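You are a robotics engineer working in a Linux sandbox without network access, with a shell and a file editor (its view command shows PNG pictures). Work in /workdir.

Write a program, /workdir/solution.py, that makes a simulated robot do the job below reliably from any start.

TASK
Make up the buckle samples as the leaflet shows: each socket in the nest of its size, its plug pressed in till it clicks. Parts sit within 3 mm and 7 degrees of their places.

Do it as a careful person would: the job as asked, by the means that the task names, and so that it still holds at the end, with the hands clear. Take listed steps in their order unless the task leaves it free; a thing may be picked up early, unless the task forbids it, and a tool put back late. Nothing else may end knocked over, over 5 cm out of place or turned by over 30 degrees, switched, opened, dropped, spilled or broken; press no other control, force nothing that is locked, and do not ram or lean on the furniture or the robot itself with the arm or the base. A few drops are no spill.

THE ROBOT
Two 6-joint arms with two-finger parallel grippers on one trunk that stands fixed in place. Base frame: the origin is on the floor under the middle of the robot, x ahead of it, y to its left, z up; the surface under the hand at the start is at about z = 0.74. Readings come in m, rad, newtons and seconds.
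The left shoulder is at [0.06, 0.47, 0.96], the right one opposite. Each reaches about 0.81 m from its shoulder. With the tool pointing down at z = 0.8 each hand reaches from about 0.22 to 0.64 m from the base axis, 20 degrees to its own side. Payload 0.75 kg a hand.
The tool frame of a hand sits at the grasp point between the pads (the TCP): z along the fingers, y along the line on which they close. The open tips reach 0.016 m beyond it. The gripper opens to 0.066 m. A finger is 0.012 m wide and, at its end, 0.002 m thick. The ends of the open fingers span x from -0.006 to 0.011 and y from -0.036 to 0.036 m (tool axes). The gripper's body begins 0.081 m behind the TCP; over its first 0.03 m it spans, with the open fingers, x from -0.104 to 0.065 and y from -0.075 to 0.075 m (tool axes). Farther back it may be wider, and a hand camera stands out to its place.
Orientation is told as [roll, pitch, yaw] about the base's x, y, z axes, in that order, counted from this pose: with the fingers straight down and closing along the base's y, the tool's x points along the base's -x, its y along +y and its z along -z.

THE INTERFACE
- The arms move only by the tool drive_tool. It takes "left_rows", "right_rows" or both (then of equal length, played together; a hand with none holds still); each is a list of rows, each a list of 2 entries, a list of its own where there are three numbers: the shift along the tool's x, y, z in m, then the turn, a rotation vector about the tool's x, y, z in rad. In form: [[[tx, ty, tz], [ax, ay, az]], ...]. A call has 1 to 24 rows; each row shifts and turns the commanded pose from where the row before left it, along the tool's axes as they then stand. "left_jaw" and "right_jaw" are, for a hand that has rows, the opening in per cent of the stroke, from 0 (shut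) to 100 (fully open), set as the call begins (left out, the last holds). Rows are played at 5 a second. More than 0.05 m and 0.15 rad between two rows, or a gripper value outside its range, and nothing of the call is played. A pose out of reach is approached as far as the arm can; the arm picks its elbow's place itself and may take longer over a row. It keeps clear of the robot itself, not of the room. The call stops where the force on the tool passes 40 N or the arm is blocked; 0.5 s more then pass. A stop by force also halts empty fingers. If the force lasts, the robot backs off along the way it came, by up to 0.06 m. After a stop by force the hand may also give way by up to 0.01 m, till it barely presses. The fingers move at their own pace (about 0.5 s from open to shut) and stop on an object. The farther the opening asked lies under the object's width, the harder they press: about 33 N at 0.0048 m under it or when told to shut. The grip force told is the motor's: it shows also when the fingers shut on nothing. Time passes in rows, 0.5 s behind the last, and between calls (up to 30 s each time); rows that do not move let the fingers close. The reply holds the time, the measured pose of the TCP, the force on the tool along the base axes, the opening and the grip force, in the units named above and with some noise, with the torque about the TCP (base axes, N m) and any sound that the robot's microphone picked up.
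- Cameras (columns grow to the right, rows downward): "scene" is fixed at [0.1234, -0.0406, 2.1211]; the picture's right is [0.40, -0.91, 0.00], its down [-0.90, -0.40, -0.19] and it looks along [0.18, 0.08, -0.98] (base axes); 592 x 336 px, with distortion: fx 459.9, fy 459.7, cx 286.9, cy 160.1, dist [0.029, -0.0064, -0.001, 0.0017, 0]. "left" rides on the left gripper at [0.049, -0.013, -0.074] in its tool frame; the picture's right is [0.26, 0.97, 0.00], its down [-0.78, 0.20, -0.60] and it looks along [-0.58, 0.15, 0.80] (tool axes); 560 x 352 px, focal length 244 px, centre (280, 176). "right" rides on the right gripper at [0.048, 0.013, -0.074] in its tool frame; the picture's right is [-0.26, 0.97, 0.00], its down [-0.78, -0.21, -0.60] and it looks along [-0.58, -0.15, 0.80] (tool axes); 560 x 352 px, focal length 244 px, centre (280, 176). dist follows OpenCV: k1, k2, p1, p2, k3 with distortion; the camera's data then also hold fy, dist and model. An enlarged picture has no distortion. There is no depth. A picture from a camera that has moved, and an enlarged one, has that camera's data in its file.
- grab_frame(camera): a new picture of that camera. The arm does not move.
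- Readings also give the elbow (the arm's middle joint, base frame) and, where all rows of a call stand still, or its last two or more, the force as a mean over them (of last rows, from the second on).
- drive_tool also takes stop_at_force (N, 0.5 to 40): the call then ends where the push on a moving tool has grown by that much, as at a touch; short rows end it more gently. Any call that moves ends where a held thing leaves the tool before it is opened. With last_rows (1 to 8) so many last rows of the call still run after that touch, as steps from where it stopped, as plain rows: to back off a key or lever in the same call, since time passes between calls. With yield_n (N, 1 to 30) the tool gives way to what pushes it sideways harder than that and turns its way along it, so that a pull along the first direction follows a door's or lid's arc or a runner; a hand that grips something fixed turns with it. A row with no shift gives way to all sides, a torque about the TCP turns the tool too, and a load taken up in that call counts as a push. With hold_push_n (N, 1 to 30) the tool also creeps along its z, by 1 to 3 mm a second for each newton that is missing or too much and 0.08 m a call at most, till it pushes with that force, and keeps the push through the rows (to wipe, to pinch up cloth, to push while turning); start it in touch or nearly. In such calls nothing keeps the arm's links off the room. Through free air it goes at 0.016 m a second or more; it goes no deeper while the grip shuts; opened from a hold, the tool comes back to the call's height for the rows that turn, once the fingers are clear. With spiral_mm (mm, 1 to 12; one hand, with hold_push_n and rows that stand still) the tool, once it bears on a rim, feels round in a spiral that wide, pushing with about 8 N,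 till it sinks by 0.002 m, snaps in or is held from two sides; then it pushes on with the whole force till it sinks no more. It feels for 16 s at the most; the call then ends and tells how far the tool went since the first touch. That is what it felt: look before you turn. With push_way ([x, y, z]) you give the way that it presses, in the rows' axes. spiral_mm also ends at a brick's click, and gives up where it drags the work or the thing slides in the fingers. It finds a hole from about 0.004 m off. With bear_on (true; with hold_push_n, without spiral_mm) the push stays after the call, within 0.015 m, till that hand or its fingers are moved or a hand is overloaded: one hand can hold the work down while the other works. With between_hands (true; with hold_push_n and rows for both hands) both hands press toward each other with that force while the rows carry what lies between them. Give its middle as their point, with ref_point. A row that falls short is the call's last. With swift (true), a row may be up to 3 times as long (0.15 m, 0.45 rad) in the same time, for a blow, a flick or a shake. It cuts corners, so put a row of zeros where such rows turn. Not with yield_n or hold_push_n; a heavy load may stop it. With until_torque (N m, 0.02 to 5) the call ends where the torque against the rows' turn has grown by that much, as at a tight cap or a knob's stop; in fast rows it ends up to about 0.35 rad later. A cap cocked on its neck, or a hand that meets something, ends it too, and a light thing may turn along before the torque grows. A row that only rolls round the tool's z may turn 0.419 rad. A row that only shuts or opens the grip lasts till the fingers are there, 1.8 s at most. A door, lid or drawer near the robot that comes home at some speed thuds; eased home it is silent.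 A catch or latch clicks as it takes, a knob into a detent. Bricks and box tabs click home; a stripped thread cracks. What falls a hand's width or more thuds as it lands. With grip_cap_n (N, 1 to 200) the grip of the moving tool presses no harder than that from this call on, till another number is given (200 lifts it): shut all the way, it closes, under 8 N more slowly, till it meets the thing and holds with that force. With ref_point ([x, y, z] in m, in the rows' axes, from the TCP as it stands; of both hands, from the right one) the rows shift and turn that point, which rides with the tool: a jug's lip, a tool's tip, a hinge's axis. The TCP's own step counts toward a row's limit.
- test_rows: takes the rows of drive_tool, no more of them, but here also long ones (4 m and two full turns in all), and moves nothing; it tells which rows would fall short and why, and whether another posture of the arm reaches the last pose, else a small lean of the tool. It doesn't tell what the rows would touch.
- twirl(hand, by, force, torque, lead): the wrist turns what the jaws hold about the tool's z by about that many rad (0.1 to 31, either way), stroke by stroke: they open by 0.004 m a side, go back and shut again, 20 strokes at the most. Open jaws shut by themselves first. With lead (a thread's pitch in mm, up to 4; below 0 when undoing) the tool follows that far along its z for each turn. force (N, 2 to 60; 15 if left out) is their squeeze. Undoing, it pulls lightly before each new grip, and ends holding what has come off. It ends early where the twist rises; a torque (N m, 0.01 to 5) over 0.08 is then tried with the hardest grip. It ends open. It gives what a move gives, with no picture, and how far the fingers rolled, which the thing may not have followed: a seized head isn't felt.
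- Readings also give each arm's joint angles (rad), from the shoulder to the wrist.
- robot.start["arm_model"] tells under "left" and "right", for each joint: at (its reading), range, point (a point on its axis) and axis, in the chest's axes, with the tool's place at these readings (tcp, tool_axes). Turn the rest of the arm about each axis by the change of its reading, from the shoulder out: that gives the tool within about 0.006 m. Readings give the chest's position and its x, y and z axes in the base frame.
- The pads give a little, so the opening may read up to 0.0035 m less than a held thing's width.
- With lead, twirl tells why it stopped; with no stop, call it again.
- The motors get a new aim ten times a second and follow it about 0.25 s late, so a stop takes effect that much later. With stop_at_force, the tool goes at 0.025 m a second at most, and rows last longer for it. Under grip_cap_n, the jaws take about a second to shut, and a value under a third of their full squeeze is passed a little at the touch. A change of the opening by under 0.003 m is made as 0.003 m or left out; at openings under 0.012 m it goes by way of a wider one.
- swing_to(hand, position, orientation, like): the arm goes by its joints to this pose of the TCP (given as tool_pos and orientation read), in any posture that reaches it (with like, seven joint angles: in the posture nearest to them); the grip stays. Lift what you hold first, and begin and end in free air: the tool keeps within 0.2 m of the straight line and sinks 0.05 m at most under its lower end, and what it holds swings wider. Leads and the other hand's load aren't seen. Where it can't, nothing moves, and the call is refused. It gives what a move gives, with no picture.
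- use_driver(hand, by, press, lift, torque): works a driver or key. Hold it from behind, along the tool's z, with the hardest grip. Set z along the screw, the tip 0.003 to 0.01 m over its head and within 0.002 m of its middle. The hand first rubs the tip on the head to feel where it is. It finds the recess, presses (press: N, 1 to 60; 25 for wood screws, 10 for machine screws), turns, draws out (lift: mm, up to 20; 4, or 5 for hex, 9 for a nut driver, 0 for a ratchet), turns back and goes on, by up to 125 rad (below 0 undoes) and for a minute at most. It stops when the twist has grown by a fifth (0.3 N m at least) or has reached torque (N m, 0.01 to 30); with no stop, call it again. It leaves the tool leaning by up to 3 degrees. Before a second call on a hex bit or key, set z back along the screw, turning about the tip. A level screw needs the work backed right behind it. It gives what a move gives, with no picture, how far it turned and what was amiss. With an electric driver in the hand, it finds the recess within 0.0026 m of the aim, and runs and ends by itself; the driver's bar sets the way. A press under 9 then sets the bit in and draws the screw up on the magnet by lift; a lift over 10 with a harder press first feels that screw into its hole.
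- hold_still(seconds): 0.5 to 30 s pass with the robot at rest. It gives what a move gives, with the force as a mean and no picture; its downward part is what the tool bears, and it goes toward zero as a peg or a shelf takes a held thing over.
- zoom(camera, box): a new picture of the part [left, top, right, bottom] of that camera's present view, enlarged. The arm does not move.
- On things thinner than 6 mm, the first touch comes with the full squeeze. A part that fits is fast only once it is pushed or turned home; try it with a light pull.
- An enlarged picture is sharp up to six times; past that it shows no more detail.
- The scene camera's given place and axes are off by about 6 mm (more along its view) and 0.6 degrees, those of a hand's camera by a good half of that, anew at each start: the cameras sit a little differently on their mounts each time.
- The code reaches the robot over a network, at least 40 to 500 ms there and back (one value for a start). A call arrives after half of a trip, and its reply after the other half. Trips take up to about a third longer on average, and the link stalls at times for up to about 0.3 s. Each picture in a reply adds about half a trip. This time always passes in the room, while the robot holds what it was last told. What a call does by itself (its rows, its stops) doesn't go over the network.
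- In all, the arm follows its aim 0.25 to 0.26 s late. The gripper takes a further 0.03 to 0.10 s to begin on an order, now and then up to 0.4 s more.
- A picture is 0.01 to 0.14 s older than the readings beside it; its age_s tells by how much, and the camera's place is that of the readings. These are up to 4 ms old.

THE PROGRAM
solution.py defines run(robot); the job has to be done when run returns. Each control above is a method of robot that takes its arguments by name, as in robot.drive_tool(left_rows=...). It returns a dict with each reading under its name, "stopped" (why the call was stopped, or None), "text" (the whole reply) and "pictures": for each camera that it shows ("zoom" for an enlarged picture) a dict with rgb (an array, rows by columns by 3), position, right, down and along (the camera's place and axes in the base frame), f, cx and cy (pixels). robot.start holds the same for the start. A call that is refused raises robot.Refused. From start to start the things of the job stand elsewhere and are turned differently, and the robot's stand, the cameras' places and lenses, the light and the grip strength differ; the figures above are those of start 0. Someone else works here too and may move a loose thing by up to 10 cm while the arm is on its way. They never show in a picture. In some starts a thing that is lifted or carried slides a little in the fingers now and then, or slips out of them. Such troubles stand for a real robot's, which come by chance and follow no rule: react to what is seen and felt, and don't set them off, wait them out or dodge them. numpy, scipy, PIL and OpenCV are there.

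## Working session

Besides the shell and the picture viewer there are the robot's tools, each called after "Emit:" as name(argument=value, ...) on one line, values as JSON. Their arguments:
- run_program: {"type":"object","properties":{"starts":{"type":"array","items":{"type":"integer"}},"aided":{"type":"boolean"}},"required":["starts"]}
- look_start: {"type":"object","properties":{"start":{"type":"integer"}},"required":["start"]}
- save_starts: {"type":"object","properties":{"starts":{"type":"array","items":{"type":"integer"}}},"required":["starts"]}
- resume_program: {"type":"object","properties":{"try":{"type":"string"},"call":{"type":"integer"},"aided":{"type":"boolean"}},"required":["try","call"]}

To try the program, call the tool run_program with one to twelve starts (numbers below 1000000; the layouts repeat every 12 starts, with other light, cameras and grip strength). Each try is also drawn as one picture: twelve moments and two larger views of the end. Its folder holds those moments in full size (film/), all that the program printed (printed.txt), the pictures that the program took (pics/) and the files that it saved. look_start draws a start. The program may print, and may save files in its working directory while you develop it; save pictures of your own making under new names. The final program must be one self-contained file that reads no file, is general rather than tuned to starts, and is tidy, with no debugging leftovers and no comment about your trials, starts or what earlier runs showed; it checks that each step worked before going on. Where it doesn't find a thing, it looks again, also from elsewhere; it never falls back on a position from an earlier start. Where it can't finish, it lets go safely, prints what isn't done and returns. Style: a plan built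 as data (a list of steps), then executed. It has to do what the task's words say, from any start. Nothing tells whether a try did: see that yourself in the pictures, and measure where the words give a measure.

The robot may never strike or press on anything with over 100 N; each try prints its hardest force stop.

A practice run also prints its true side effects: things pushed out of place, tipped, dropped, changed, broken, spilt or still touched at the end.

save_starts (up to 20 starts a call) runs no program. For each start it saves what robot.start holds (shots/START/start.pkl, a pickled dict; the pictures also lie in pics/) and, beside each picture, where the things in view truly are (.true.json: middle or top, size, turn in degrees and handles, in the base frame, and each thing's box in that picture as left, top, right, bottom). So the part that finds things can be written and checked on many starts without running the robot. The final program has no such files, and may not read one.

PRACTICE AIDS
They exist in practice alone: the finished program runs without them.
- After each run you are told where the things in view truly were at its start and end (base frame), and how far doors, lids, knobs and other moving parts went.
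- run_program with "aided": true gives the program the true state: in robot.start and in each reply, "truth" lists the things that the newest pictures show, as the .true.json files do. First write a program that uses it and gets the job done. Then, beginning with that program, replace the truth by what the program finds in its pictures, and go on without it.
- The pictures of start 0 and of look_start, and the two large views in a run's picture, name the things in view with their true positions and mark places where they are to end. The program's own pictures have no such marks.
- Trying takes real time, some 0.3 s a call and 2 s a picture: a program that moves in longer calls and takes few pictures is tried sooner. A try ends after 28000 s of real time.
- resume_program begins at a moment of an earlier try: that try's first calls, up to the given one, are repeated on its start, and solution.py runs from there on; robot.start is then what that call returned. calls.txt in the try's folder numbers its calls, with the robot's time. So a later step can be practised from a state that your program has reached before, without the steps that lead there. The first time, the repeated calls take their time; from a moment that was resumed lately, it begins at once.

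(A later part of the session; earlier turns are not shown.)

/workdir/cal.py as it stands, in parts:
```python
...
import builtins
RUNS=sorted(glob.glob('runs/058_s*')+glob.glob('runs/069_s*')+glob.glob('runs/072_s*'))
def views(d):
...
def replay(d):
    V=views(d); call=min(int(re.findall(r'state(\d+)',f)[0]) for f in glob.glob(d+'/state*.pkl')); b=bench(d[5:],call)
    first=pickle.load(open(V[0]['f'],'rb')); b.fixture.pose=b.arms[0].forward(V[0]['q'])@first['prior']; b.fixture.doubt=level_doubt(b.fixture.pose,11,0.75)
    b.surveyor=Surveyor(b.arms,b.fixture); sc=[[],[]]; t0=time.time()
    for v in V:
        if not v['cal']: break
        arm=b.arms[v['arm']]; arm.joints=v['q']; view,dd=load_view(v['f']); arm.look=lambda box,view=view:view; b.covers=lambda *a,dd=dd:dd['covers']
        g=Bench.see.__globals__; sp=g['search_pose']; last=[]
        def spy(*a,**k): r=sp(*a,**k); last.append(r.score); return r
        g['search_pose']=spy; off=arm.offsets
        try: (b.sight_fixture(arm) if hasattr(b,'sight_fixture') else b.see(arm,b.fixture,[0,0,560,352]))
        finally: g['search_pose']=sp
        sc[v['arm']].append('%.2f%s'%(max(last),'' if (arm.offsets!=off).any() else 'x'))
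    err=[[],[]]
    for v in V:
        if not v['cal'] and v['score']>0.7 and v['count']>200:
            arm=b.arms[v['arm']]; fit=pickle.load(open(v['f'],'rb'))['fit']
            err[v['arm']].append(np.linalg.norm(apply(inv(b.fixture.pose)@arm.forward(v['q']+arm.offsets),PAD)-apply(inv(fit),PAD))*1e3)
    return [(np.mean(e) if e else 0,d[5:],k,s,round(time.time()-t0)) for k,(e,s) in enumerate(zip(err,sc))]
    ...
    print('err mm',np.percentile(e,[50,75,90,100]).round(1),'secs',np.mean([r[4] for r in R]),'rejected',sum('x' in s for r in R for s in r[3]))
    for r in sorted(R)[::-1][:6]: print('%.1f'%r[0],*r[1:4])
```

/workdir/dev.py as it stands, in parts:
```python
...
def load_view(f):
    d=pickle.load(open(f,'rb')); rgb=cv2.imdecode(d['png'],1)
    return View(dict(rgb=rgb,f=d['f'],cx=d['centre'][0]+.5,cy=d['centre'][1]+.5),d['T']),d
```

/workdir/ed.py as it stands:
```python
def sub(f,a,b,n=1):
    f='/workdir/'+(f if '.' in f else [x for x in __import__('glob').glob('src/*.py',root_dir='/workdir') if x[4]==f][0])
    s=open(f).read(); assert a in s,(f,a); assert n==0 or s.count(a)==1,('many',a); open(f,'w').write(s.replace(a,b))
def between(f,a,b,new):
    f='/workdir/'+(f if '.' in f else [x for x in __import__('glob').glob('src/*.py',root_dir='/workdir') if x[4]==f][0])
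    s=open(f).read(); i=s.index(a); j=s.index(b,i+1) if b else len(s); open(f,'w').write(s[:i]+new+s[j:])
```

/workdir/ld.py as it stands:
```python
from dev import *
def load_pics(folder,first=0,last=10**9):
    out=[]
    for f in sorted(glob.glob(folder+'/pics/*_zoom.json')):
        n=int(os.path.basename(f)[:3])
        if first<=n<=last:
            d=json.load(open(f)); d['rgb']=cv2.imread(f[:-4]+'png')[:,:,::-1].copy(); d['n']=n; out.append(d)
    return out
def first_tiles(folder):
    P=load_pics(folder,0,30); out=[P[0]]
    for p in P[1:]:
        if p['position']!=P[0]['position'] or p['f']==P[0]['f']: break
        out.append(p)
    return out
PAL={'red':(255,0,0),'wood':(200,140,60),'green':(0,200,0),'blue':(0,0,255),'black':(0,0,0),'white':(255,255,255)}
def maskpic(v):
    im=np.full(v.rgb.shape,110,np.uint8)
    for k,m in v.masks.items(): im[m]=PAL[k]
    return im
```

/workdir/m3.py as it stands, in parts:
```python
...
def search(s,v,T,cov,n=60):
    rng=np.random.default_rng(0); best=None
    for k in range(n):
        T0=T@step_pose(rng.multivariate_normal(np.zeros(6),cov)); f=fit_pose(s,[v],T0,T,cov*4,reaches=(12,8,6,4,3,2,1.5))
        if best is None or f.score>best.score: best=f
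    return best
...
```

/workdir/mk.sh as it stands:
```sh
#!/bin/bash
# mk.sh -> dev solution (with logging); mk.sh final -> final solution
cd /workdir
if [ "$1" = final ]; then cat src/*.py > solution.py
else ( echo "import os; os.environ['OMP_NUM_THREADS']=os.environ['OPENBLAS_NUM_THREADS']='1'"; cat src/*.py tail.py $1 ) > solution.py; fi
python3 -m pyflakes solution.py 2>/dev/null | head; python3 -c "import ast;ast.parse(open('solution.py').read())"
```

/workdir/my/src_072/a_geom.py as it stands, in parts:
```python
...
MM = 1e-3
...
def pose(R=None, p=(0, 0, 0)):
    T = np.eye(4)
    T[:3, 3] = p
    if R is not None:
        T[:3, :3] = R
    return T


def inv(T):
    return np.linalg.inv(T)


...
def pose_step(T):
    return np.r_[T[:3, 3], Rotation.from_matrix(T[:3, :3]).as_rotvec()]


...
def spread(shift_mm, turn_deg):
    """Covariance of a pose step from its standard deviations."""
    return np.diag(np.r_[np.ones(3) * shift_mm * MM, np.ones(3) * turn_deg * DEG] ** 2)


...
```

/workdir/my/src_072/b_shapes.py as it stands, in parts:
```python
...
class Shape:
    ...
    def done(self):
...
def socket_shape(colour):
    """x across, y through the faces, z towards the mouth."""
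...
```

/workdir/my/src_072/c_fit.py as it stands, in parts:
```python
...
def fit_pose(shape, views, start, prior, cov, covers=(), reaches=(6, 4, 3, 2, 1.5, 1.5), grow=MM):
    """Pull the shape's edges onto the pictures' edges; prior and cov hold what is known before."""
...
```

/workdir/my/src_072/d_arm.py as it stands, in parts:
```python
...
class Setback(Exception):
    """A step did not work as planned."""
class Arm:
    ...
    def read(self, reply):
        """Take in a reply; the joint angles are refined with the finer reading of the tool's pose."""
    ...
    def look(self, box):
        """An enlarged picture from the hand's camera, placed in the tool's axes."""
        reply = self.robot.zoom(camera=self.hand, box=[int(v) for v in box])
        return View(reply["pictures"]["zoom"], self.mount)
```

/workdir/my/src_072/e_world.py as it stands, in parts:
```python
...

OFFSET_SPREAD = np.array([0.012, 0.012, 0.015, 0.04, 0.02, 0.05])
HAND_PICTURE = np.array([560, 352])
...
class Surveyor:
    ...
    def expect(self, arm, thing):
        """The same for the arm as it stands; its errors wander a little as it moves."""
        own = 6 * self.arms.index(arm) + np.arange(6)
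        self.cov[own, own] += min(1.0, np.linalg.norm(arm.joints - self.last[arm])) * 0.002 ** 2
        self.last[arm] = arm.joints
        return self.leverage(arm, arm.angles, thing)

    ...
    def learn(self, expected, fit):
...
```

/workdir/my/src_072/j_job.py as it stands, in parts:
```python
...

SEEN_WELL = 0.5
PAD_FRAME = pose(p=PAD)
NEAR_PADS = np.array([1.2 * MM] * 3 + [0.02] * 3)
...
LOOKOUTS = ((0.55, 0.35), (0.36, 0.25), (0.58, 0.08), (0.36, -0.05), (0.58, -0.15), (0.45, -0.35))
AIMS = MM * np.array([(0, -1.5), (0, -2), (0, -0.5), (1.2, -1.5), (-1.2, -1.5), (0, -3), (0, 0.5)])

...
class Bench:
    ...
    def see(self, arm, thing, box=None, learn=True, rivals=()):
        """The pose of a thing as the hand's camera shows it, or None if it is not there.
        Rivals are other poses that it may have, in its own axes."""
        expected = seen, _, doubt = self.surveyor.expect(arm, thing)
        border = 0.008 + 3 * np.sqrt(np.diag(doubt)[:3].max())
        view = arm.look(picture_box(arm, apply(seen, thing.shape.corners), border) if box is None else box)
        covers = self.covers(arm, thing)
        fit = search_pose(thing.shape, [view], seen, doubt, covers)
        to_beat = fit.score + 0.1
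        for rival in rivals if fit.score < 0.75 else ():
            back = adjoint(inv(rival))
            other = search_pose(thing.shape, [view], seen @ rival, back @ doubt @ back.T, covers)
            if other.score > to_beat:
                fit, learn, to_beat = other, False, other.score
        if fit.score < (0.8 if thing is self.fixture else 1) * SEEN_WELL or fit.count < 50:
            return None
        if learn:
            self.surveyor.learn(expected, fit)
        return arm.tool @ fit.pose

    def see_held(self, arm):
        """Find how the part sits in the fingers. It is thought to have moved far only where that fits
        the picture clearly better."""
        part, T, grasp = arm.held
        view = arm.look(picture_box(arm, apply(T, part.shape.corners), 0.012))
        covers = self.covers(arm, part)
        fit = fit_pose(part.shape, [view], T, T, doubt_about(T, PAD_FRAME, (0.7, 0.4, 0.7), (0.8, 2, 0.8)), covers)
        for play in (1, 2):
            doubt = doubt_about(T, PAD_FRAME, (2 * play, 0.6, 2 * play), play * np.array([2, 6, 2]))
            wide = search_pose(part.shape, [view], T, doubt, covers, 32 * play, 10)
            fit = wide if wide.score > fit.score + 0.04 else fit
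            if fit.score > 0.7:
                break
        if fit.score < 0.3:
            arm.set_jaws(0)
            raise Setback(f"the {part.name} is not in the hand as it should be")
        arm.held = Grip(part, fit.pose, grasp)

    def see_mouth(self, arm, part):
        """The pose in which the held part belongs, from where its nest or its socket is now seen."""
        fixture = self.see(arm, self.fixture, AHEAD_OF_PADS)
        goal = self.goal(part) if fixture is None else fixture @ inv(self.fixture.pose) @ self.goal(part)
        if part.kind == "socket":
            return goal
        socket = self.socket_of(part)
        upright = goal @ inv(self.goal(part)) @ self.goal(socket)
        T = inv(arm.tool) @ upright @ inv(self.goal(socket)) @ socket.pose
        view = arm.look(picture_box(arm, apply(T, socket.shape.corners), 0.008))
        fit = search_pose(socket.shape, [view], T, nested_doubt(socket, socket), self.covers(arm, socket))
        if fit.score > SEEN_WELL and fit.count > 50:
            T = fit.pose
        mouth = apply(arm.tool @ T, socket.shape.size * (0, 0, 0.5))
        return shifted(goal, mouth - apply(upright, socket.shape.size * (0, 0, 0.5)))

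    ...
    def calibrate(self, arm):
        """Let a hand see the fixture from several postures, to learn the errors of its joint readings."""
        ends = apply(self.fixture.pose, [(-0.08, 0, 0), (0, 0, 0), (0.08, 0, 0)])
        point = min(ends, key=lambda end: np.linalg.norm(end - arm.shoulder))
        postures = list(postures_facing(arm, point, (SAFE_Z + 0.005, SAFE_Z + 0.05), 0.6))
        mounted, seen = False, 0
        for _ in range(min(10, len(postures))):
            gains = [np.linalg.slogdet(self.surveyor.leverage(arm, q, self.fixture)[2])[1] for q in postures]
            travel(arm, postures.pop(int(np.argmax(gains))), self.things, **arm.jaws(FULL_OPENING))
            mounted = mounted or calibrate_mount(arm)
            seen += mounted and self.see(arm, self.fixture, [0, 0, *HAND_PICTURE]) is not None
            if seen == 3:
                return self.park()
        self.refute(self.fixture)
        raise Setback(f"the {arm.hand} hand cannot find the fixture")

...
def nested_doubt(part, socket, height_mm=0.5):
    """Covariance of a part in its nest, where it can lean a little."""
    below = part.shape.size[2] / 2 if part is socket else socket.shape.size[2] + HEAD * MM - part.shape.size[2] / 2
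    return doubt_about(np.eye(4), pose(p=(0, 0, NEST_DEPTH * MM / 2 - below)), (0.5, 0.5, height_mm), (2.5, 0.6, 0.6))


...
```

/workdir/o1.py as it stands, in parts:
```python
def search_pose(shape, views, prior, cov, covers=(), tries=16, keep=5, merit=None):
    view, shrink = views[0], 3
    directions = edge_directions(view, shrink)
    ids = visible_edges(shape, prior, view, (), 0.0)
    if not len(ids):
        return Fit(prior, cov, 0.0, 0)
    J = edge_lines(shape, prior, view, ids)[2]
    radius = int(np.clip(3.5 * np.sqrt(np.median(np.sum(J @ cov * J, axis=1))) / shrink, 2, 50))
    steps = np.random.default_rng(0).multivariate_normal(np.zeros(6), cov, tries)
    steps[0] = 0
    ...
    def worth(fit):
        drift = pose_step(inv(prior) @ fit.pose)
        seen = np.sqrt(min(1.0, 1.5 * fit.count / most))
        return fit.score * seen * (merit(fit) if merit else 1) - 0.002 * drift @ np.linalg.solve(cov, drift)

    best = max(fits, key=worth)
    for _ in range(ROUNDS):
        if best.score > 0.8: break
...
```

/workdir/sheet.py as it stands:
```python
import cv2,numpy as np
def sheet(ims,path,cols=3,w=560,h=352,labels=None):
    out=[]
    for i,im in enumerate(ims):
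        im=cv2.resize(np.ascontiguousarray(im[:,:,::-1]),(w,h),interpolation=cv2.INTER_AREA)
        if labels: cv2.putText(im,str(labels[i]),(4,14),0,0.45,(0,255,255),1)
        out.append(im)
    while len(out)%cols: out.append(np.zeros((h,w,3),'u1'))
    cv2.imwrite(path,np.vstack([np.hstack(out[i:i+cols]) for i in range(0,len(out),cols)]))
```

```bash
cd /workdir && python3 - <<'EOF'
from ed import *
sub('c','''def search_pose(shape, views, prior, cov, covers=(), tries=16, keep=5, merit=None):
    """Fit a shape whose pose is known only roughly; the first view is the one searched."""''',
'''def search_pose(shape, views, prior, cov, covers=(), tries=16, keep=5, slips=()):
    """Fit a shape whose pose is known only roughly; the first view is the one searched.
    A long shape may catch at a wrong spot along its length, so a middling fit is tried again, slipped so far."""''')
sub('c','''        return fit.score * seen * (merit(fit) if merit else 1) - 0.002 * drift @ np.linalg.solve(cov, drift)

    return max(fits, key=worth)
''','''        return fit.score * seen - 0.002 * drift @ np.linalg.solve(cov, drift)

    for _ in range(2):
        best = max(fits, key=worth)
        if best.score < 0.8:
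            fits += [fit_pose(shape, views, best.pose @ pose(p=(x, 0, 0)), prior, cov, covers) for x in slips]
    return max(fits, key=worth)
''')
sub('e','OFFSET_SPREAD = np.array([0.012, 0.012, 0.015, 0.04, 0.02, 0.05])','OFFSET_SPREAD = np.array([0.022, 0.012, 0.015, 0.055, 0.03, 0.05])')
sub('j','''    def see_held(self, arm):''','''    def sight_fixture(self, arm):
        """Learn from the fixture wherever in the hand camera's picture it lies; tells whether it was seen well."""
        expected = seen, _, doubt = self.surveyor.expect(arm, self.fixture)
        view, covers = arm.look([0, 0, *HAND_PICTURE]), self.covers(arm, self.fixture)
        fit = search_pose(self.fixture.shape, [view], seen, doubt, covers, 32, 8, SLIPS)
        well = fit.score > SEEN_WELL + 0.05 and fit.count > 200
        if well:
            self.surveyor.learn(expected, fit)
        return well

    def see_held(self, arm):''')
sub('j','seen += mounted and self.see(arm, self.fixture, [0, 0, *HAND_PICTURE]) is not None','seen += mounted and self.sight_fixture(arm)')
sub('j','AIMS = MM','SLIPS = MM * np.array([-18, -12, -8, -4, 0, 4, 8, 12, 18])\nAIMS = MM')
sub('cal.py',"glob.glob('runs/072_s*'))","glob.glob('runs/072_s*')+[d for d in glob.glob('runs/05[067]_s*')+glob.glob('runs/065_s*')+glob.glob('runs/07[01]_s*') if glob.glob(d+'/state*.pkl') and ' offsets ' in open(d+'/log.txt').read()])")
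sub('cal.py',"v(\\d+) see search fixture","v(\\d+) s\\w+ search fixture")
sub('cal.py',"    for r in sorted(R)[::-1][:6]: print('%.1f'%r[0],*r[1:4])","    for r in sorted(R)[::-1][:6]: print('%.1f'%r[0],*r[1:4])\n    print()\n    for r in sorted(R,key=lambda r:min(r[3]))[:14]: print('%.1f'%r[0],*r[1:4])")
EOF
cat dev.py | head -12; time python3 cal.py
```

```text
import os; os.environ['OMP_NUM_THREADS']='1'; os.environ['OPENBLAS_NUM_THREADS']='1'
import glob,pickle,json
for _f in sorted(glob.glob('/workdir/src/*.py')): exec(compile(open(_f).read(),_f,'exec'))
from sheet import sheet
np.set_printoptions(precision=3,suppress=True,linewidth=170)
def overlay(view,items,covers=(),k=1):
    im=cv2.resize(view.rgb,None,fx=k,fy=k,interpolation=cv2.INTER_CUBIC)
    for i,(shape,T) in enumerate(items):
        ids=visible_edges(shape,T,view,covers,MM)
        for p in view.project(apply(T,shape.points[ids]))[0]:
            cv2.circle(im,tuple(int(v) for v in np.round(((p+0.5)*k-0.5)*8)),6,[(255,255,0),(255,0,255),(0,255,0),(0,255,255)][i%4],-1,cv2.LINE_8,3)
    return immultiprocessing.pool.RemoteTraceback: 
"""
Traceback (most recent call last):
  File "/workdir/cal.py", line 14, in replay
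    V=views(d); call=min(int(re.findall(r'state(\d+)',f)[0]) for f in glob.glob(d+'/state*.pkl')); b=bench(d[5:],call)
                                                                                                     ~~~~~^^^^^^^^^^^^
  File "/workdir/cov.py", line 10, in bench
    b.leaflet.shape=block_shape(s['leaf'],[]); return b
                                ~^^^^^^^^
KeyError: 'leaf'
"""

The above exception was the direct cause of the following exception:

Traceback (most recent call last):
  File "/workdir/cal.py", line 34, in <module>
    R=sum(mp.Pool(2).map(replay,RUNS,1),[]); e=[r[0] for r in R]
          ~~~~~~~~~~~~~~^^^^^^^^^^^^^^^
KeyError: 'leaf'

real	2m31.939s
user	4m53.667s
sys	0m0.570s
```

```bash
cd /workdir && sed -i "s/block_shape(s\['leaf'\],\[\])/block_shape(s.get('leaf',(40,460,320)),[])/" cov.py && time python3 cal.py
```

```text
err mm [1.3 1.5 1.8 5.8] secs 4.91044776119403 rejected 6
5.8 057_start153 1 ['0.47x', '0.84', '0.52x']
4.1 070_start8 0 ['0.68', '0.54x', '0.77']
2.9 069_start222 0 ['0.80', '0.85', '0.87']
2.8 057_start171 0 ['0.65', '0.82', '0.86']
2.3 069_start221 1 ['0.75', '0.80', '0.88', '0.81']
2.3 050_start29 1 ['0.78', '0.83', '0.88', '0.78', '0.85', '0.85', '0.83']

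1.6 050_start28 0 ['0.47x', '0.69', '0.68']
5.8 057_start153 1 ['0.47x', '0.84', '0.52x']
0.9 058_start208 1 ['0.67', '0.85', '0.48x']
2.0 072_start84006 1 ['0.75', '0.84', '0.50x']
4.1 070_start8 0 ['0.68', '0.54x', '0.77']
1.4 069_start217 1 ['0.64', '0.88', '0.55']
1.7 057_start102 0 ['0.56', '0.83', '0.79']
1.1 050_start25 1 ['0.65', '0.86', '0.57']
1.4 050_start30 1 ['0.79', '0.87', '0.57']
1.5 072_start13210 1 ['0.58', '0.86', '0.63']
1.4 065_start44 0 ['0.63', '0.69', '0.59']
1.3 069_start218 1 ['0.72', '0.88', '0.59']
1.3 072_start24001 1 ['0.71', '0.88', '0.59']
1.1 050_start33 1 ['0.64', '0.84', '0.60']
real	2m57.665s
user	5m47.845s
sys	0m0.632s
```

```bash
cd /workdir && python3 - <<'EOF'
import re,glob,cv2,numpy as np
ims=[]
for d,sc in (('057_start153','0.47'),('057_start153','0.52'),('050_start28','0.47'),('058_start208','0.48'),('072_start84006','0.50'),('070_start8','0.54')):
    L=open(f'runs/{d}/log.txt').read().split(' offsets ')[0]
    v=re.search(r'v(\d+) see search fixture '+sc,L)[1]
    im=cv2.imread(glob.glob(f'runs/{d}/v{int(v):03d}_*.jpg')[0]); ims.append(cv2.resize(im,(500,314),interpolation=cv2.INTER_AREA))
cv2.imwrite('my/a.png',np.vstack([np.hstack(ims[:3]),np.hstack(ims[3:])]))
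EOF
```

```text
(no output)
```

View /workdir/my/a.png

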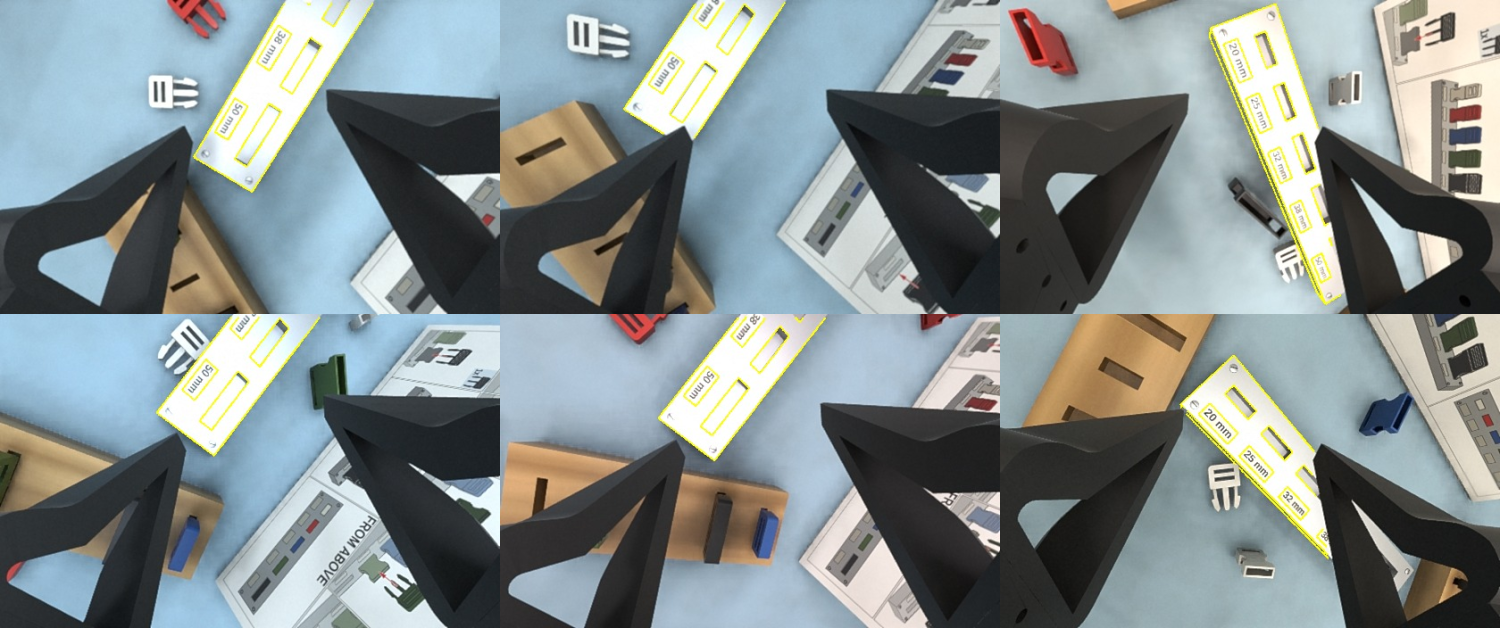

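```bash
cd /workdir && grep -n "def load_view" -A8 dev.py ld.py | head -14; cat > t16.py <<'EOF'
from cov import *
M=[]
for d in sorted(glob.glob('runs/0[5-7]*')):
    try: L=open(d+'/log.txt').read()
    except: continue
    M+=[(float(x),int(n),d,int(v),c) for v,c,x,n in re.findall(r'v(\d+) see_mouth search (\w+) socket ([\d.]+) (\d+)',L) if float(x)<0.64]
def one(m):
    view,dd=load_view(m[2]+'/v%03d.pkl'%m[3]); sh=socket_shape(m[4])
    w=search_pose(sh,[view],dd['prior'],dd['cov']+spread(4,0.5),dd['covers'],32,8)
    return '%.2f %3d -> %.2f %3d %s v%d %s %s'%(m[0],m[1],w.score,w.count,m[2][5:],m[3],m[4],(pose_step(inv(dd['fit'])@w.pose)*1e3).round(1)[:3])
if __name__=='__main__':
    for l in mp.Pool(2).map(one,sorted(m for m in M if m[1]>=20)): print(l)
EOF
python3 t16.py
```

```text
dev.py:23:def load_view(f):
dev.py-24-    d=pickle.load(open(f,'rb')); rgb=cv2.imdecode(d['png'],1)
dev.py-25-    return View(dict(rgb=rgb,f=d['f'],cx=d['centre'][0]+.5,cy=d['centre'][1]+.5),d['T']),d
0.11 115 -> 0.82  65 059_start207 v4 white [-10.8   5.1   1.8]
0.11 158 -> 0.41 118 061_start207 v16 black [-13.    0.6   4.7]
0.11 213 -> 0.52  75 061_start207 v32 black [-11.3   4.5   3.5]
0.11 214 -> 0.30 141 061_start207 v8 black [-12.9   1.6   4.4]
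0.11 253 -> 0.43 127 061_start207 v12 black [-12.7   2.5   5.3]
0.12 214 -> 0.45 124 061_start207 v28 black [-13.3   1.6   4.3]
0.13  97 -> 0.40  64 060_start207 v8 blue [-4.5  0.2 -0.3]
0.13 141 -> 0.14 139 059_start207 v8 white [-0.1 -0.1  0.8]
0.13 176 -> 0.55 121 061_start207 v24 black [-11.7   0.4   3.5]
0.13 205 -> 0.44 161 061_start207 v20 black [-11.3   0.1   6.5]
0.14 106 -> 0.32  74 060_start207 v4 blue [-5.8  1.   1. ]
0.14 145 -> 0.15 144 059_start207 v12 white [ 0.1  0.2 -0.1]
0.14 217 -> 0.44 164 061_start207 v4 black [-12.8   1.8   4.5]
0.21 193 -> 0.76 203 072_start7205 v181 green [-5.  -0.9  2.9]
0.24 174 -> 0.80 285 072_start7205 v157 green [-6.1 -7.5 -0.6]
0.24 230 -> 0.84 310 072_start7205 v165 green [-6.7 -7.3 -0.2]
0.24 308 -> 0.82 312 072_start7205 v153 green [-5.6 -2.5  0.7]
0.25 225 -> 0.81 312 072_start7205 v169 green [-6.5 -7.2 -0.9]
0.26 261 -> 0.78 268 072_start7205 v173 green [-4.2 -0.8  2.3]
0.27 210 -> 0.83 310 072_start7205 v161 green [-6.1 -7.4 -0.8]
0.27 242 -> 0.77 240 072_start7205 v177 green [-5.  -1.3  2.2]
0.27 246 -> 0.76 243 050_start29 v171 green [-5.4 -0.4 -0.2]
0.29 225 -> 0.77 229 050_start29 v175 green [-5.  -0.3 -0.4]
0.30 237 -> 0.77 239 050_start29 v163 green [-5.4 -0.1  0.3]
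0.30 245 -> 0.73 250 050_start29 v167 green [-4.5 -0.4  0.6]
0.31 274 -> 0.80 271 050_start29 v179 green [-4.7 -0.8 -0. ]
0.41 260 -> 0.74 257 069_start221 v162 green [-1.1 -0.1  0.5]
0.51  32 -> 0.91  27 065_start42 v103 red [2.2 0.3 0.2]
0.51 245 -> 0.70 243 069_start221 v166 green [-0.9  0.  -0.3]
0.55  63 -> 0.77 136 072_start84006 v46 white [1.6 5.1 1.2]
0.57 131 -> 0.79 124 069_start219 v58 white [0.5 0.9 1.3]
0.57 166 -> 0.78 164 070_start8 v63 white [-0.   0.2 -2.1]
0.57 223 -> 0.76 222 065_start41 v170 green [0.1 0.8 0.4]
0.57 254 -> 0.77 250 065_start41 v166 green [0.1 1.  0.4]
0.58 260 -> 0.82 258 058_start209 v156 green [-0.6  0.8 -0. ]
0.59 151 -> 0.93 152 065_start37 v101 red [0.5 0.6 1.7]
0.59 255 -> 0.91 263 069_start215 v183 black [-1.4 -0.3  3.4]
0.60 103 -> 0.94  79 050_start28 v62 white [ 2.   2.2 -0.3]
0.61  67 -> 0.93  45 050_start28 v67 white [2.2 3.3 0.6]
0.61 160 -> 0.83 149 069_start219 v54 white [0.6 0.8 1.2]
0.61 172 -> 0.83 176 069_start221 v91 red [-2.1 -0.3 -0.4]
0.61 176 -> 0.92 180 065_start43 v165 blue [-1.   1.5 -2.6]
0.61 215 -> 0.74 220 057_start164 v45 white [-0.4 -0.2 -0.9]
0.62 152 -> 0.80 157 058_start211 v54 white [-0.3  1.9 -1.1]
0.62 159 -> 0.87 158 069_start222 v46 white [0.5 1.1 0.5]
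0.62 217 -> 0.79 216 058_start209 v160 green [-0.4  0.2 -0.2]
0.63  93 -> 0.68  92 072_start7205 v87 red [-0.7  0.3 -0.8]
```

```bash
cd /workdir && python3 - <<'EOF'
from ed import *
between('j','    def sight_fixture(self, arm):','    def see_held(self, arm):','''    def sight_fixture(self, arm):
        """Learn from the fixture wherever in the hand camera's picture it lies. Tells how much the look counts:
        fully if it was clear, by half if it was faint, as in a glare."""
        expected = seen, _, doubt = self.surveyor.expect(arm, self.fixture)
        view, covers = arm.look([0, 0, *HAND_PICTURE]), self.covers(arm, self.fixture)
        fit = search_pose(self.fixture.shape, [view], seen, doubt, covers, 32, 8, SLIPS)
        if fit.score < SEEN_FAINTLY or fit.count < 50:
            return 0
        self.surveyor.learn(expected, fit)
        return 1 if fit.score > 0.6 else 0.5

''')
sub('j','SEEN_WELL = 0.5\n','SEEN_WELL, SEEN_FAINTLY = 0.5, 0.4\n')
sub('j','fit.score < (0.8 if thing is self.fixture else 1) * SEEN_WELL or','fit.score < (SEEN_FAINTLY if thing is self.fixture else SEEN_WELL) or')
sub('j','if seen == 3:','if seen >= 3:')
sub('j','''        fit = search_pose(socket.shape, [view], T, nested_doubt(socket, socket), self.covers(arm, socket))
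        if fit.score > SEEN_WELL and fit.count > 50:
            T = fit.pose
''','''        doubt, covers = nested_doubt(socket, socket), self.covers(arm, socket)
        fit = search_pose(socket.shape, [view], T, doubt, covers)
        if fit.score <= SEEN_WELL:
            wide = search_pose(socket.shape, [view], T, doubt + spread(4, 0.5), covers, 32, 8)
            fit = wide if wide.score > 0.65 and wide.count > 0.8 * fit.count else fit
        if fit.score > SEEN_WELL and fit.count > 50:
            T = fit.pose
        elif fit.score < 0.3 and fit.count > 100:
            self.done.discard(socket)
            raise Setback(f"the {socket.name} is not seen in its nest")
''')
sub('cal.py',"try: (b.sight_fixture(arm) if hasattr(b,'sight_fixture') else b.see(arm,b.fixture,[0,0,560,352]))","try: b.sight_fixture(arm)")
EOF
awk 'length>120' src/*.py; ./mk.sh
```

```text
(no output)
```

Emit:
run_program(starts=[7205,233,245,257,269,224,225,226,228,230,232,236])

```text
start 7205: the program ran to its end; ended at 1003 s after 623 calls; force stops 0; side effects: none; picture: runs/073_start7205/film.png
truly, at the start (base frame, m): white buckle socket middle [0.445, -0.025, 0.76], turned 40.0 degrees; red buckle socket middle [0.638, 0.006, 0.761], turned -44.0 degrees; blue buckle socket middle [0.344, 0.075, 0.762], turned 176.0 degrees; green buckle socket middle [0.613, 0.089, 0.764], turned 107.0 degrees; black buckle socket middle [0.287, 0.212, 0.766], turned -26.0 degrees; white buckle plug middle [0.49, -0.271, 0.745], turned 85.0 degrees; red buckle plug middle [0.422, 0.106, 0.746], turned 121.0 degrees; blue buckle plug middle [0.66, -0.174, 0.778], turned -90.0 degrees; green buckle plug middle [0.516, -0.174, 0.777], turned -90.0 degrees;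 black buckle plug middle [0.612, -0.174, 0.774], turned -90.0 degrees; plug holder middle [0.564, -0.174, 0.758], turned -90.0 degrees; socket holder middle [0.551, 0.295, 0.748], turned -90.0 degrees
truly, at the end (base frame, m): white buckle socket middle [0.542, 0.181, 0.77], turned 90.0 degrees; red buckle socket middle [0.542, 0.13, 0.771], turned -90.0 degrees; blue buckle socket middle [0.542, 0.071, 0.772], turned 90.0 degrees; green buckle socket middle [0.542, 0.008, 0.774], turned -90.0 degrees; black buckle socket middle [0.542, -0.066, 0.776], turned -90.0 degrees; white buckle plug middle [0.542, 0.181, 0.79], turned 90.0 degrees; red buckle plug middle [0.542, 0.13, 0.791], turned 89.0 degrees; blue buckle plug middle [0.542, 0.071, 0.792], turned -90.0 degrees; green buckle plug middle [0.542, 0.008, 0.793], turned -89.0 degrees; black buckle plug middle [0.542, -0.066, 0.796], turned -90.0 degrees
All five buckles are made up.

start 233: the program ran to its end; ended at 1051 s after 694 calls; force stops 0; side effects: none; picture: runs/073_start233/film.png
truly, at the start (base frame, m): white buckle socket middle [0.445, -0.025, 0.76], turned 40.0 degrees; red buckle socket middle [0.638, 0.007, 0.761], turned -44.0 degrees; blue buckle socket middle [0.344, 0.075, 0.762], turned 176.0 degrees; green buckle socket middle [0.613, 0.09, 0.764], turned 107.0 degrees; black buckle socket middle [0.287, 0.212, 0.766], turned -26.0 degrees; white buckle plug middle [0.491, -0.271, 0.745], turned 85.0 degrees; red buckle plug middle [0.422, 0.107, 0.746], turned 121.0 degrees; blue buckle plug middle [0.66, -0.174, 0.778], turned -90.0 degrees; green buckle plug middle [0.516, -0.174, 0.777], turned -90.0 degrees; black buckle plug middle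 [0.612, -0.174, 0.774], turned -90.0 degrees; socket holder middle [0.551, 0.295, 0.748], turned -90.0 degrees; plug holder middle [0.564, -0.174, 0.758], turned -90.0 degrees
truly, at the end (base frame, m): white buckle socket middle [0.542, 0.181, 0.77], turned 90.0 degrees; red buckle socket middle [0.542, 0.13, 0.771], turned -91.0 degrees; blue buckle socket middle [0.542, 0.072, 0.772], turned 89.0 degrees; green buckle socket middle [0.542, 0.007, 0.774], turned 90.0 degrees; black buckle socket middle [0.542, -0.066, 0.776], turned -90.0 degrees; white buckle plug middle [0.542, 0.181, 0.79], turned 90.0 degrees; red buckle plug middle [0.542, 0.13, 0.791], turned 89.0 degrees; blue buckle plug middle [0.542, 0.072, 0.792], turned -91.0 degrees; green buckle plug middle [0.542, 0.007, 0.793], turned -89.0 degrees; black buckle plug middle [0.542, -0.066, 0.796], turned -90.0 degrees
Setback at the red plug into its socket: the red plug is not where it seemed to be.
All five buckles are made up.

start 245: the program ran to its end; ended at 1066 s after 636 calls; force stops 0; side effects: none; picture: runs/073_start245/film.png
truly, at the start (base frame, m): white buckle socket middle [0.445, -0.025, 0.76], turned 40.0 degrees; red buckle socket middle [0.638, 0.006, 0.761], turned -44.0 degrees; blue buckle socket middle [0.344, 0.075, 0.762], turned 176.0 degrees; green buckle socket middle [0.613, 0.089, 0.764], turned 107.0 degrees; black buckle socket middle [0.287, 0.212, 0.766], turned -26.0 degrees; white buckle plug middle [0.49, -0.271, 0.745], turned 85.0 degrees; red buckle plug middle [0.422, 0.106, 0.746], turned 121.0 degrees; blue buckle plug middle [0.66, -0.174, 0.778], turned -90.0 degrees; green buckle plug middle [0.516, -0.174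, 0.777], turned -90.0 degrees; black buckle plug middle [0.612, -0.174, 0.774], turned -90.0 degrees; socket holder middle [0.551, 0.295, 0.748], turned -90.0 degrees; plug holder middle [0.564, -0.174, 0.758], turned -90.0 degrees
truly, at the end (base frame, m): white buckle socket middle [0.542, 0.181, 0.77], turned 90.0 degrees; red buckle socket middle [0.542, 0.129, 0.771], turned -90.0 degrees; blue buckle socket middle [0.542, 0.071, 0.772], turned 90.0 degrees; green buckle socket middle [0.542, 0.007, 0.774], turned -90.0 degrees; black buckle socket middle [0.542, -0.066, 0.776], turned -90.0 degrees; white buckle plug middle [0.542, 0.181, 0.79], turned 90.0 degrees; red buckle plug middle [0.542, 0.129, 0.791], turned 90.0 degrees; blue buckle plug middle [0.542, 0.071, 0.792], turned -90.0 degrees; green buckle plug middle [0.542, 0.007, 0.793], turned -90.0 degrees; black buckle plug middle [0.542, -0.066, 0.796], turned -90.0 degrees
Setback at the white plug into its socket: the white plug is not where it seemed to be.
All five buckles are made up.

start 257: the program ran to its end; ended at 1103 s after 646 calls; force stops 0; side effects: none; picture: runs/073_start257/film.png
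truly, at the start (base frame, m): white buckle socket middle [0.445, -0.025, 0.76], turned 40.0 degrees; red buckle socket middle [0.638, 0.007, 0.761], turned -44.0 degrees; blue buckle socket middle [0.344, 0.075, 0.762], turned 176.0 degrees; green buckle socket middle [0.613, 0.09, 0.764], turned 107.0 degrees; black buckle socket middle [0.287, 0.212, 0.766], turned -26.0 degrees; white buckle plug middle [0.491, -0.271, 0.745], turned 85.0 degrees; red buckle plug middle [0.422, 0.107, 0.746], turned 121.0 degrees; blue buckle plug middle [0.66, -0.174, 0.778], turned -90.0 degrees; green buckle plug middle [0.516, -0.174, 0.777], turned -90.0 degrees; black buckle plug middle [0.612, -0.174, 0.774], turned -90.0 degrees; socket holder middle [0.551, 0.295, 0.748], turned -90.0 degrees; plug holder middle [0.564, -0.174, 0.758], turned -90.0 degrees
truly, at the end (base frame, m): white buckle socket middle [0.542, 0.181, 0.77], turned 90.0 degrees; red buckle socket middle [0.542, 0.13, 0.771], turned -90.0 degrees; blue buckle socket middle [0.542, 0.071, 0.772], turned 90.0 degrees; green buckle socket middle [0.542, 0.008, 0.774], turned -90.0 degrees; black buckle socket middle [0.542, -0.066, 0.776], turned -90.0 degrees; white buckle plug middle [0.542, 0.181, 0.79], turned 90.0 degrees; red buckle plug middle [0.542, 0.13, 0.791], turned 90.0 degrees; blue buckle plug middle [0.542, 0.071, 0.792], turned -90.0 degrees; green buckle plug middle [0.542, 0.008, 0.793], turned -90.0 degrees; black buckle plug middle [0.542, -0.066, 0.796], turned -90.0 degrees
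All five buckles are made up.

start 269: the program ran to its end; ended at 1001 s after 648 calls; force stops 0; side effects: none; picture: runs/073_start269/film.png
truly, at the start (base frame, m): white buckle socket middle [0.445, -0.025, 0.76], turned 40.0 degrees; red buckle socket middle [0.638, 0.007, 0.761], turned -44.0 degrees; blue buckle socket middle [0.344, 0.075, 0.762], turned 176.0 degrees; green buckle socket middle [0.613, 0.09, 0.764], turned 107.0 degrees; black buckle socket middle [0.287, 0.212, 0.766], turned -26.0 degrees; white buckle plug middle [0.491, -0.271, 0.745], turned 85.0 degrees; red buckle plug middle [0.422, 0.107, 0.746], turned 121.0 degrees; blue buckle plug middle [0.66, -0.174, 0.778], turned -90.0 degrees; green buckle plug middle [0.516, -0.174, 0.777], turned -90.0 degrees; black buckle plug middle [0.612, -0.174, 0.774], turned -90.0 degrees; plug holder middle [0.564, -0.174, 0.758], turned -90.0 degrees; socket holder middle [0.551, 0.295, 0.748], turned -90.0 degrees
truly, at the end (base frame, m): white buckle socket middle [0.542, 0.181, 0.77], turned 90.0 degrees; red buckle socket middle [0.542, 0.129, 0.771], turned -90.0 degrees; blue buckle socket middle [0.542, 0.071, 0.772], turned 90.0 degrees; green buckle socket middle [0.542, 0.007, 0.774], turned -89.0 degrees; black buckle socket middle [0.542, -0.065, 0.776], turned -90.0 degrees; white buckle plug middle [0.542, 0.181, 0.79], turned 90.0 degrees; red buckle plug middle [0.542, 0.129, 0.791], turned 90.0 degrees; blue buckle plug middle [0.542, 0.071, 0.792], turned -90.0 degrees; green buckle plug middle [0.542, 0.007, 0.793], turned -89.0 degrees; black buckle plug middle [0.542, -0.065, 0.796], turned -90.0 degrees
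Setback at the red plug into its socket: the red plug is not where it seemed to be.
All five buckles are made up.

start 224: the program ran to its end; ended at 1125 s after 573 calls; force stops 0; side effects: none; picture: runs/073_start224/film.png
truly, at the start (base frame, m): white buckle socket middle [0.442, 0.211, 0.76], turned -57.0 degrees; red buckle socket middle [0.317, 0.389, 0.761], turned -161.0 degrees; blue buckle socket middle [0.656, 0.212, 0.762], turned -163.0 degrees; green buckle socket middle [0.649, 0.491, 0.764], turned -88.0 degrees; black buckle socket middle [0.316, 0.16, 0.766], turned -41.0 degrees; white buckle plug middle [0.476, 0.282, 0.745], turned 141.0 degrees; red buckle plug middle [0.363, 0.045, 0.746], turned 124.0 degrees; blue buckle plug middle [0.648, -0.018, 0.778], turned -67.0 degrees; green buckle plug middle [0.515, -0.074, 0.777], turned -67.0 degrees; black buckle plug middle [0.604, -0.037, 0.774], turned -67.0 degrees; plug holder middle [0.559, -0.056, 0.758], turned -67.0 degrees; socket holder middle [0.529, 0.429, 0.748], turned -71.0 degrees
truly, at the end (base frame, m): white buckle socket middle [0.542, 0.331, 0.77], turned -90.0 degrees; red buckle socket middle [0.542, 0.279, 0.771], turned 90.0 degrees; blue buckle socket middle [0.542, 0.221, 0.772], turned 90.0 degrees; green buckle socket middle [0.542, 0.157, 0.774], turned 90.0 degrees; black buckle socket middle [0.542, 0.084, 0.776], turned 90.0 degrees; white buckle plug middle [0.542, 0.331, 0.79], turned 90.0 degrees; red buckle plug middle [0.542, 0.279, 0.791], turned 90.0 degrees; blue buckle plug middle [0.542, 0.221, 0.792], turned -90.0 degrees; green buckle plug middle [0.542, 0.157, 0.793], turned -90.0 degrees; black buckle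 plug middle [0.542, 0.084, 0.796], turned -89.0 degrees
Setback at the green socket into the 38 mm nest: the left hand did not get round the green socket.
All five buckles are made up.

start 225: the program ran to its end; ended at 977 s after 577 calls; force stops 0; side effects: none; picture: runs/073_start225/film.png
truly, at the start (base frame, m): white buckle socket middle [0.476, 0.266, 0.76], turned 179.0 degrees; red buckle socket middle [0.597, 0.3, 0.761], turned 127.0 degrees; blue buckle socket middle [0.358, 0.261, 0.762], turned 176.0 degrees; green buckle socket middle [0.408, 0.143, 0.764], turned -155.0 degrees; black buckle socket middle [0.593, 0.098, 0.766], turned -87.0 degrees; white buckle plug middle [0.45, -0.174, 0.745], turned -60.0 degrees; red buckle plug middle [0.432, -0.094, 0.746], turned -103.0 degrees; blue buckle plug middle [0.641, -0.369, 0.778], turned -119.0 degrees; green buckle plug middle [0.515, -0.3, 0.777], turned -119.0 degrees; black buckle plug middle [0.599, -0.346, 0.774], turned -119.0 degrees; socket holder middle [0.551, 0.195, 0.748], turned -90.0 degrees; plug holder middle [0.557, -0.323, 0.758], turned -119.0 degrees
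truly, at the end (base frame, m): white buckle socket middle [0.542, 0.081, 0.77], turned -90.0 degrees; red buckle socket middle [0.542, 0.03, 0.771], turned 90.0 degrees; blue buckle socket middle [0.542, -0.028, 0.772], turned -90.0 degrees; green buckle socket middle [0.542, -0.093, 0.774], turned -90.0 degrees; black buckle socket middle [0.542, -0.166, 0.776], turned -90.0 degrees; white buckle plug middle [0.542, 0.081, 0.79], turned 90.0 degrees; red buckle plug middle [0.542, 0.03, 0.791], turned 90.0 degrees; blue buckle plug middle [0.542, -0.028, 0.792], turned -90.0 degrees; green buckle plug middle [0.542, -0.093, 0.793], turned -90.0 degrees; black buckle plug middle [0.542, -0.166, 0.796], turned -90.0 degrees
All five buckles are made up.

start 226: the program ran to its end; ended at 809 s after 559 calls; force stops 0; side effects: none; picture: runs/073_start226/film.png
truly, at the start (base frame, m): white buckle socket middle [0.427, -0.109, 0.76], turned 36.0 degrees; red buckle socket middle [0.348, 0.151, 0.761], turned -126.0 degrees; blue buckle socket middle [0.454, 0.091, 0.762], turned -60.0 degrees; green buckle socket middle [0.29, 0.151, 0.764], turned -110.0 degrees; black buckle socket middle [0.628, -0.13, 0.766], turned 4.0 degrees; white buckle plug middle [0.498, -0.231, 0.745], turned -91.0 degrees; red buckle plug middle [0.387, -0.218, 0.746], turned 34.0 degrees; blue buckle plug middle [0.61, -0.351, 0.778], turned -101.0 degrees; green buckle plug middle [0.468, -0.323, 0.777], turned -101.0 degrees; black buckle plug middle [0.563, -0.342, 0.774], turned -101.0 degrees; socket holder middle [0.551, 0.195, 0.748], turned -90.0 degrees; plug holder middle [0.515, -0.332, 0.758], turned -101.0 degrees
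truly, at the end (base frame, m): white buckle socket middle [0.542, 0.081, 0.77], turned 90.0 degrees; red buckle socket middle [0.542, 0.03, 0.771], turned 89.0 degrees; blue buckle socket middle [0.542, -0.029, 0.772], turned -90.0 degrees; green buckle socket middle [0.542, -0.093, 0.774], turned -90.0 degrees; black buckle socket middle [0.542, -0.166, 0.776], turned 90.0 degrees; white buckle plug middle [0.542, 0.081, 0.79], turned 90.0 degrees; red buckle plug middle [0.542, 0.03, 0.791], turned 89.0 degrees; blue buckle plug middle [0.542, -0.029, 0.792], turned -90.0 degrees; green buckle plug middle [0.542, -0.093, 0.793], turned -90.0 degrees; black buckle plug middle [0.542, -0.166, 0.796], turned -90.0 degrees
All five buckles are made up.

start 228: the program ran to its end; ended at 855 s after 561 calls; force stops 0; side effects: none; picture: runs/073_start228/film.png
truly, at the start (base frame, m): white buckle socket middle [0.469, 0.38, 0.76], turned -75.0 degrees; red buckle socket middle [0.351, -0.051, 0.761], turned 15.0 degrees; blue buckle socket middle [0.432, 0.101, 0.762], turned 35.0 degrees; green buckle socket middle [0.416, -0.035, 0.764], turned -74.0 degrees; black buckle socket middle [0.622, -0.068, 0.766], turned 150.0 degrees; white buckle plug middle [0.587, 0.053, 0.745], turned 9.0 degrees; red buckle plug middle [0.294, -0.113, 0.746], turned 38.0 degrees; blue buckle plug middle [0.498, -0.265, 0.778], turned -113.0 degrees; green buckle plug middle [0.366, -0.208, 0.777], turned -113.0 degrees; black buckle plug middle [0.454, -0.246, 0.774], turned -113.0 degrees; plug holder middle [0.41, -0.227, 0.758], turned -113.0 degrees; socket holder middle [0.551, 0.245, 0.748], turned -90.0 degrees
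truly, at the end (base frame, m): white buckle socket middle [0.542, 0.131, 0.77], turned -90.0 degrees; red buckle socket middle [0.542, 0.079, 0.771], turned -91.0 degrees; blue buckle socket middle [0.542, 0.021, 0.772], turned 90.0 degrees; green buckle socket middle [0.542, -0.042, 0.774], turned -90.0 degrees; black buckle socket middle [0.542, -0.116, 0.776], turned 90.0 degrees; white buckle plug middle [0.542, 0.131, 0.79], turned 89.0 degrees; red buckle plug middle [0.542, 0.079, 0.791], turned 89.0 degrees; blue buckle plug middle [0.542, 0.021, 0.792], turned -91.0 degrees; green buckle plug middle [0.542, -0.042, 0.793], turned -90.0 degrees; black buckle plug middle [0.542, -0.116, 0.796], turned -90.0 degrees
All five buckles are made up.

start 230: the program ran to its end; ended at 1006 s after 615 calls; force stops 0; side effects: none; picture: runs/073_start230/film.png
truly, at the start (base frame, m): white buckle socket middle [0.607, 0.077, 0.76], turned -16.0 degrees; red buckle socket middle [0.388, 0.151, 0.761], turned -53.0 degrees; blue buckle socket middle [0.458, 0.097, 0.762], turned -90.0 degrees; green buckle socket middle [0.643, 0.026, 0.764], turned -9.0 degrees; black buckle socket middle [0.329, 0.273, 0.766], turned 25.0 degrees; white buckle plug middle [0.706, -0.212, 0.745], turned -85.0 degrees; red buckle plug middle [0.354, -0.006, 0.746], turned 29.0 degrees; blue buckle plug middle [0.561, -0.257, 0.778], turned -74.0 degrees; green buckle plug middle [0.422, -0.295, 0.777], turned -74.0 degrees; black buckle plug middle [0.514, -0.27, 0.774], turned -74.0 degrees; socket holder middle [0.551, 0.245, 0.748], turned -90.0 degrees; plug holder middle [0.468, -0.282, 0.758], turned -74.0 degrees
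truly, at the end (base frame, m): white buckle socket middle [0.542, 0.131, 0.77], turned -90.0 degrees; red buckle socket middle [0.542, 0.08, 0.771], turned -90.0 degrees; blue buckle socket middle [0.542, 0.021, 0.772], turned -90.0 degrees; green buckle socket middle [0.542, -0.043, 0.774], turned 90.0 degrees; black buckle socket middle [0.542, -0.116, 0.776], turned -90.0 degrees; white buckle plug middle [0.542, 0.131, 0.79], turned 90.0 degrees; red buckle plug middle [0.542, 0.08, 0.791], turned 90.0 degrees; blue buckle plug middle [0.542, 0.021, 0.792], turned -90.0 degrees; green buckle plug middle [0.542, -0.043, 0.793], turned -90.0 degrees; black buckle plug middle [0.542, -0.116, 0.796], turned -90.0 degrees
All five buckles are made up.

start 232: the program ran to its end; ended at 1089 s after 573 calls; force stops 0; side effects: none; picture: runs/073_start232/film.png
truly, at the start (base frame, m): white buckle socket middle [0.609, 0.066, 0.76], turned -110.0 degrees; red buckle socket middle [0.377, 0.191, 0.761], turned -99.0 degrees; blue buckle socket middle [0.51, 0.368, 0.762], turned -158.0 degrees; green buckle socket middle [0.617, -0.029, 0.764], turned -41.0 degrees; black buckle socket middle [0.472, -0.004, 0.766], turned 112.0 degrees; white buckle plug middle [0.483, -0.101, 0.745], turned 175.0 degrees; red buckle plug middle [0.463, -0.361, 0.746], turned -88.0 degrees; blue buckle plug middle [0.589, -0.244, 0.778], turned -77.0 degrees; green buckle plug middle [0.449, -0.277, 0.777], turned -77.0 degrees; black buckle plug middle [0.542, -0.255, 0.774], turned -77.0 degrees; socket holder middle [0.551, 0.245, 0.748], turned -90.0 degrees; plug holder middle [0.495, -0.266, 0.758], turned -77.0 degrees
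truly, at the end (base frame, m): white buckle socket middle [0.542, 0.131, 0.77], turned -90.0 degrees; red buckle socket middle [0.542, 0.079, 0.771], turned -90.0 degrees; blue buckle socket middle [0.542, 0.022, 0.772], turned -90.0 degrees; green buckle socket middle [0.542, -0.043, 0.774], turned -90.0 degrees; black buckle socket middle [0.542, -0.115, 0.776], turned 90.0 degrees; white buckle plug middle [0.542, 0.131, 0.79], turned 90.0 degrees; red buckle plug middle [0.542, 0.079, 0.791], turned -90.0 degrees; blue buckle plug middle [0.542, 0.022, 0.792], turned -89.0 degrees; green buckle plug middle [0.542, -0.043, 0.793], turned 90.0 degrees; black buckle plug middle [0.542, -0.115, 0.796], turned -90.0 degrees
All five buckles are made up.

start 236: the program ran to its end; ended at 1024 s after 601 calls; force stops 0; side effects: none; picture: runs/073_start236/film.png
truly, at the start (base frame, m): white buckle socket middle [0.442, 0.211, 0.76], turned -57.0 degrees; red buckle socket middle [0.317, 0.389, 0.761], turned -161.0 degrees; blue buckle socket middle [0.656, 0.212, 0.762], turned -163.0 degrees; green buckle socket middle [0.649, 0.492, 0.764], turned -88.0 degrees; black buckle socket middle [0.316, 0.16, 0.766], turned -41.0 degrees; white buckle plug middle [0.476, 0.283, 0.745], turned 141.0 degrees; red buckle plug middle [0.363, 0.046, 0.746], turned 124.0 degrees; blue buckle plug middle [0.648, -0.017, 0.778], turned -67.0 degrees; green buckle plug middle [0.515, -0.074, 0.777], turned -67.0 degrees; black buckle plug middle [0.604, -0.036, 0.774], turned -67.0 degrees; plug holder middle [0.559, -0.055, 0.758], turned -67.0 degrees; socket holder middle [0.529, 0.43, 0.748], turned -71.0 degrees
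truly, at the end (base frame, m): white buckle socket middle [0.542, 0.331, 0.77], turned -90.0 degrees; red buckle socket middle [0.542, 0.28, 0.771], turned 90.0 degrees; blue buckle socket middle [0.542, 0.221, 0.772], turned 90.0 degrees; green buckle socket middle [0.542, 0.157, 0.774], turned 90.0 degrees; black buckle socket middle [0.542, 0.084, 0.776], turned -90.0 degrees; white buckle plug middle [0.542, 0.331, 0.79], turned 90.0 degrees; red buckle plug middle [0.542, 0.28, 0.791], turned 90.0 degrees; blue buckle plug middle [0.542, 0.221, 0.792], turned -90.0 degrees; green buckle plug middle [0.542, 0.157, 0.793], turned -89.0 degrees; black buckle plug middle [0.542, 0.084, 0.796], turned -90.0 degrees
All five buckles are made up.
```

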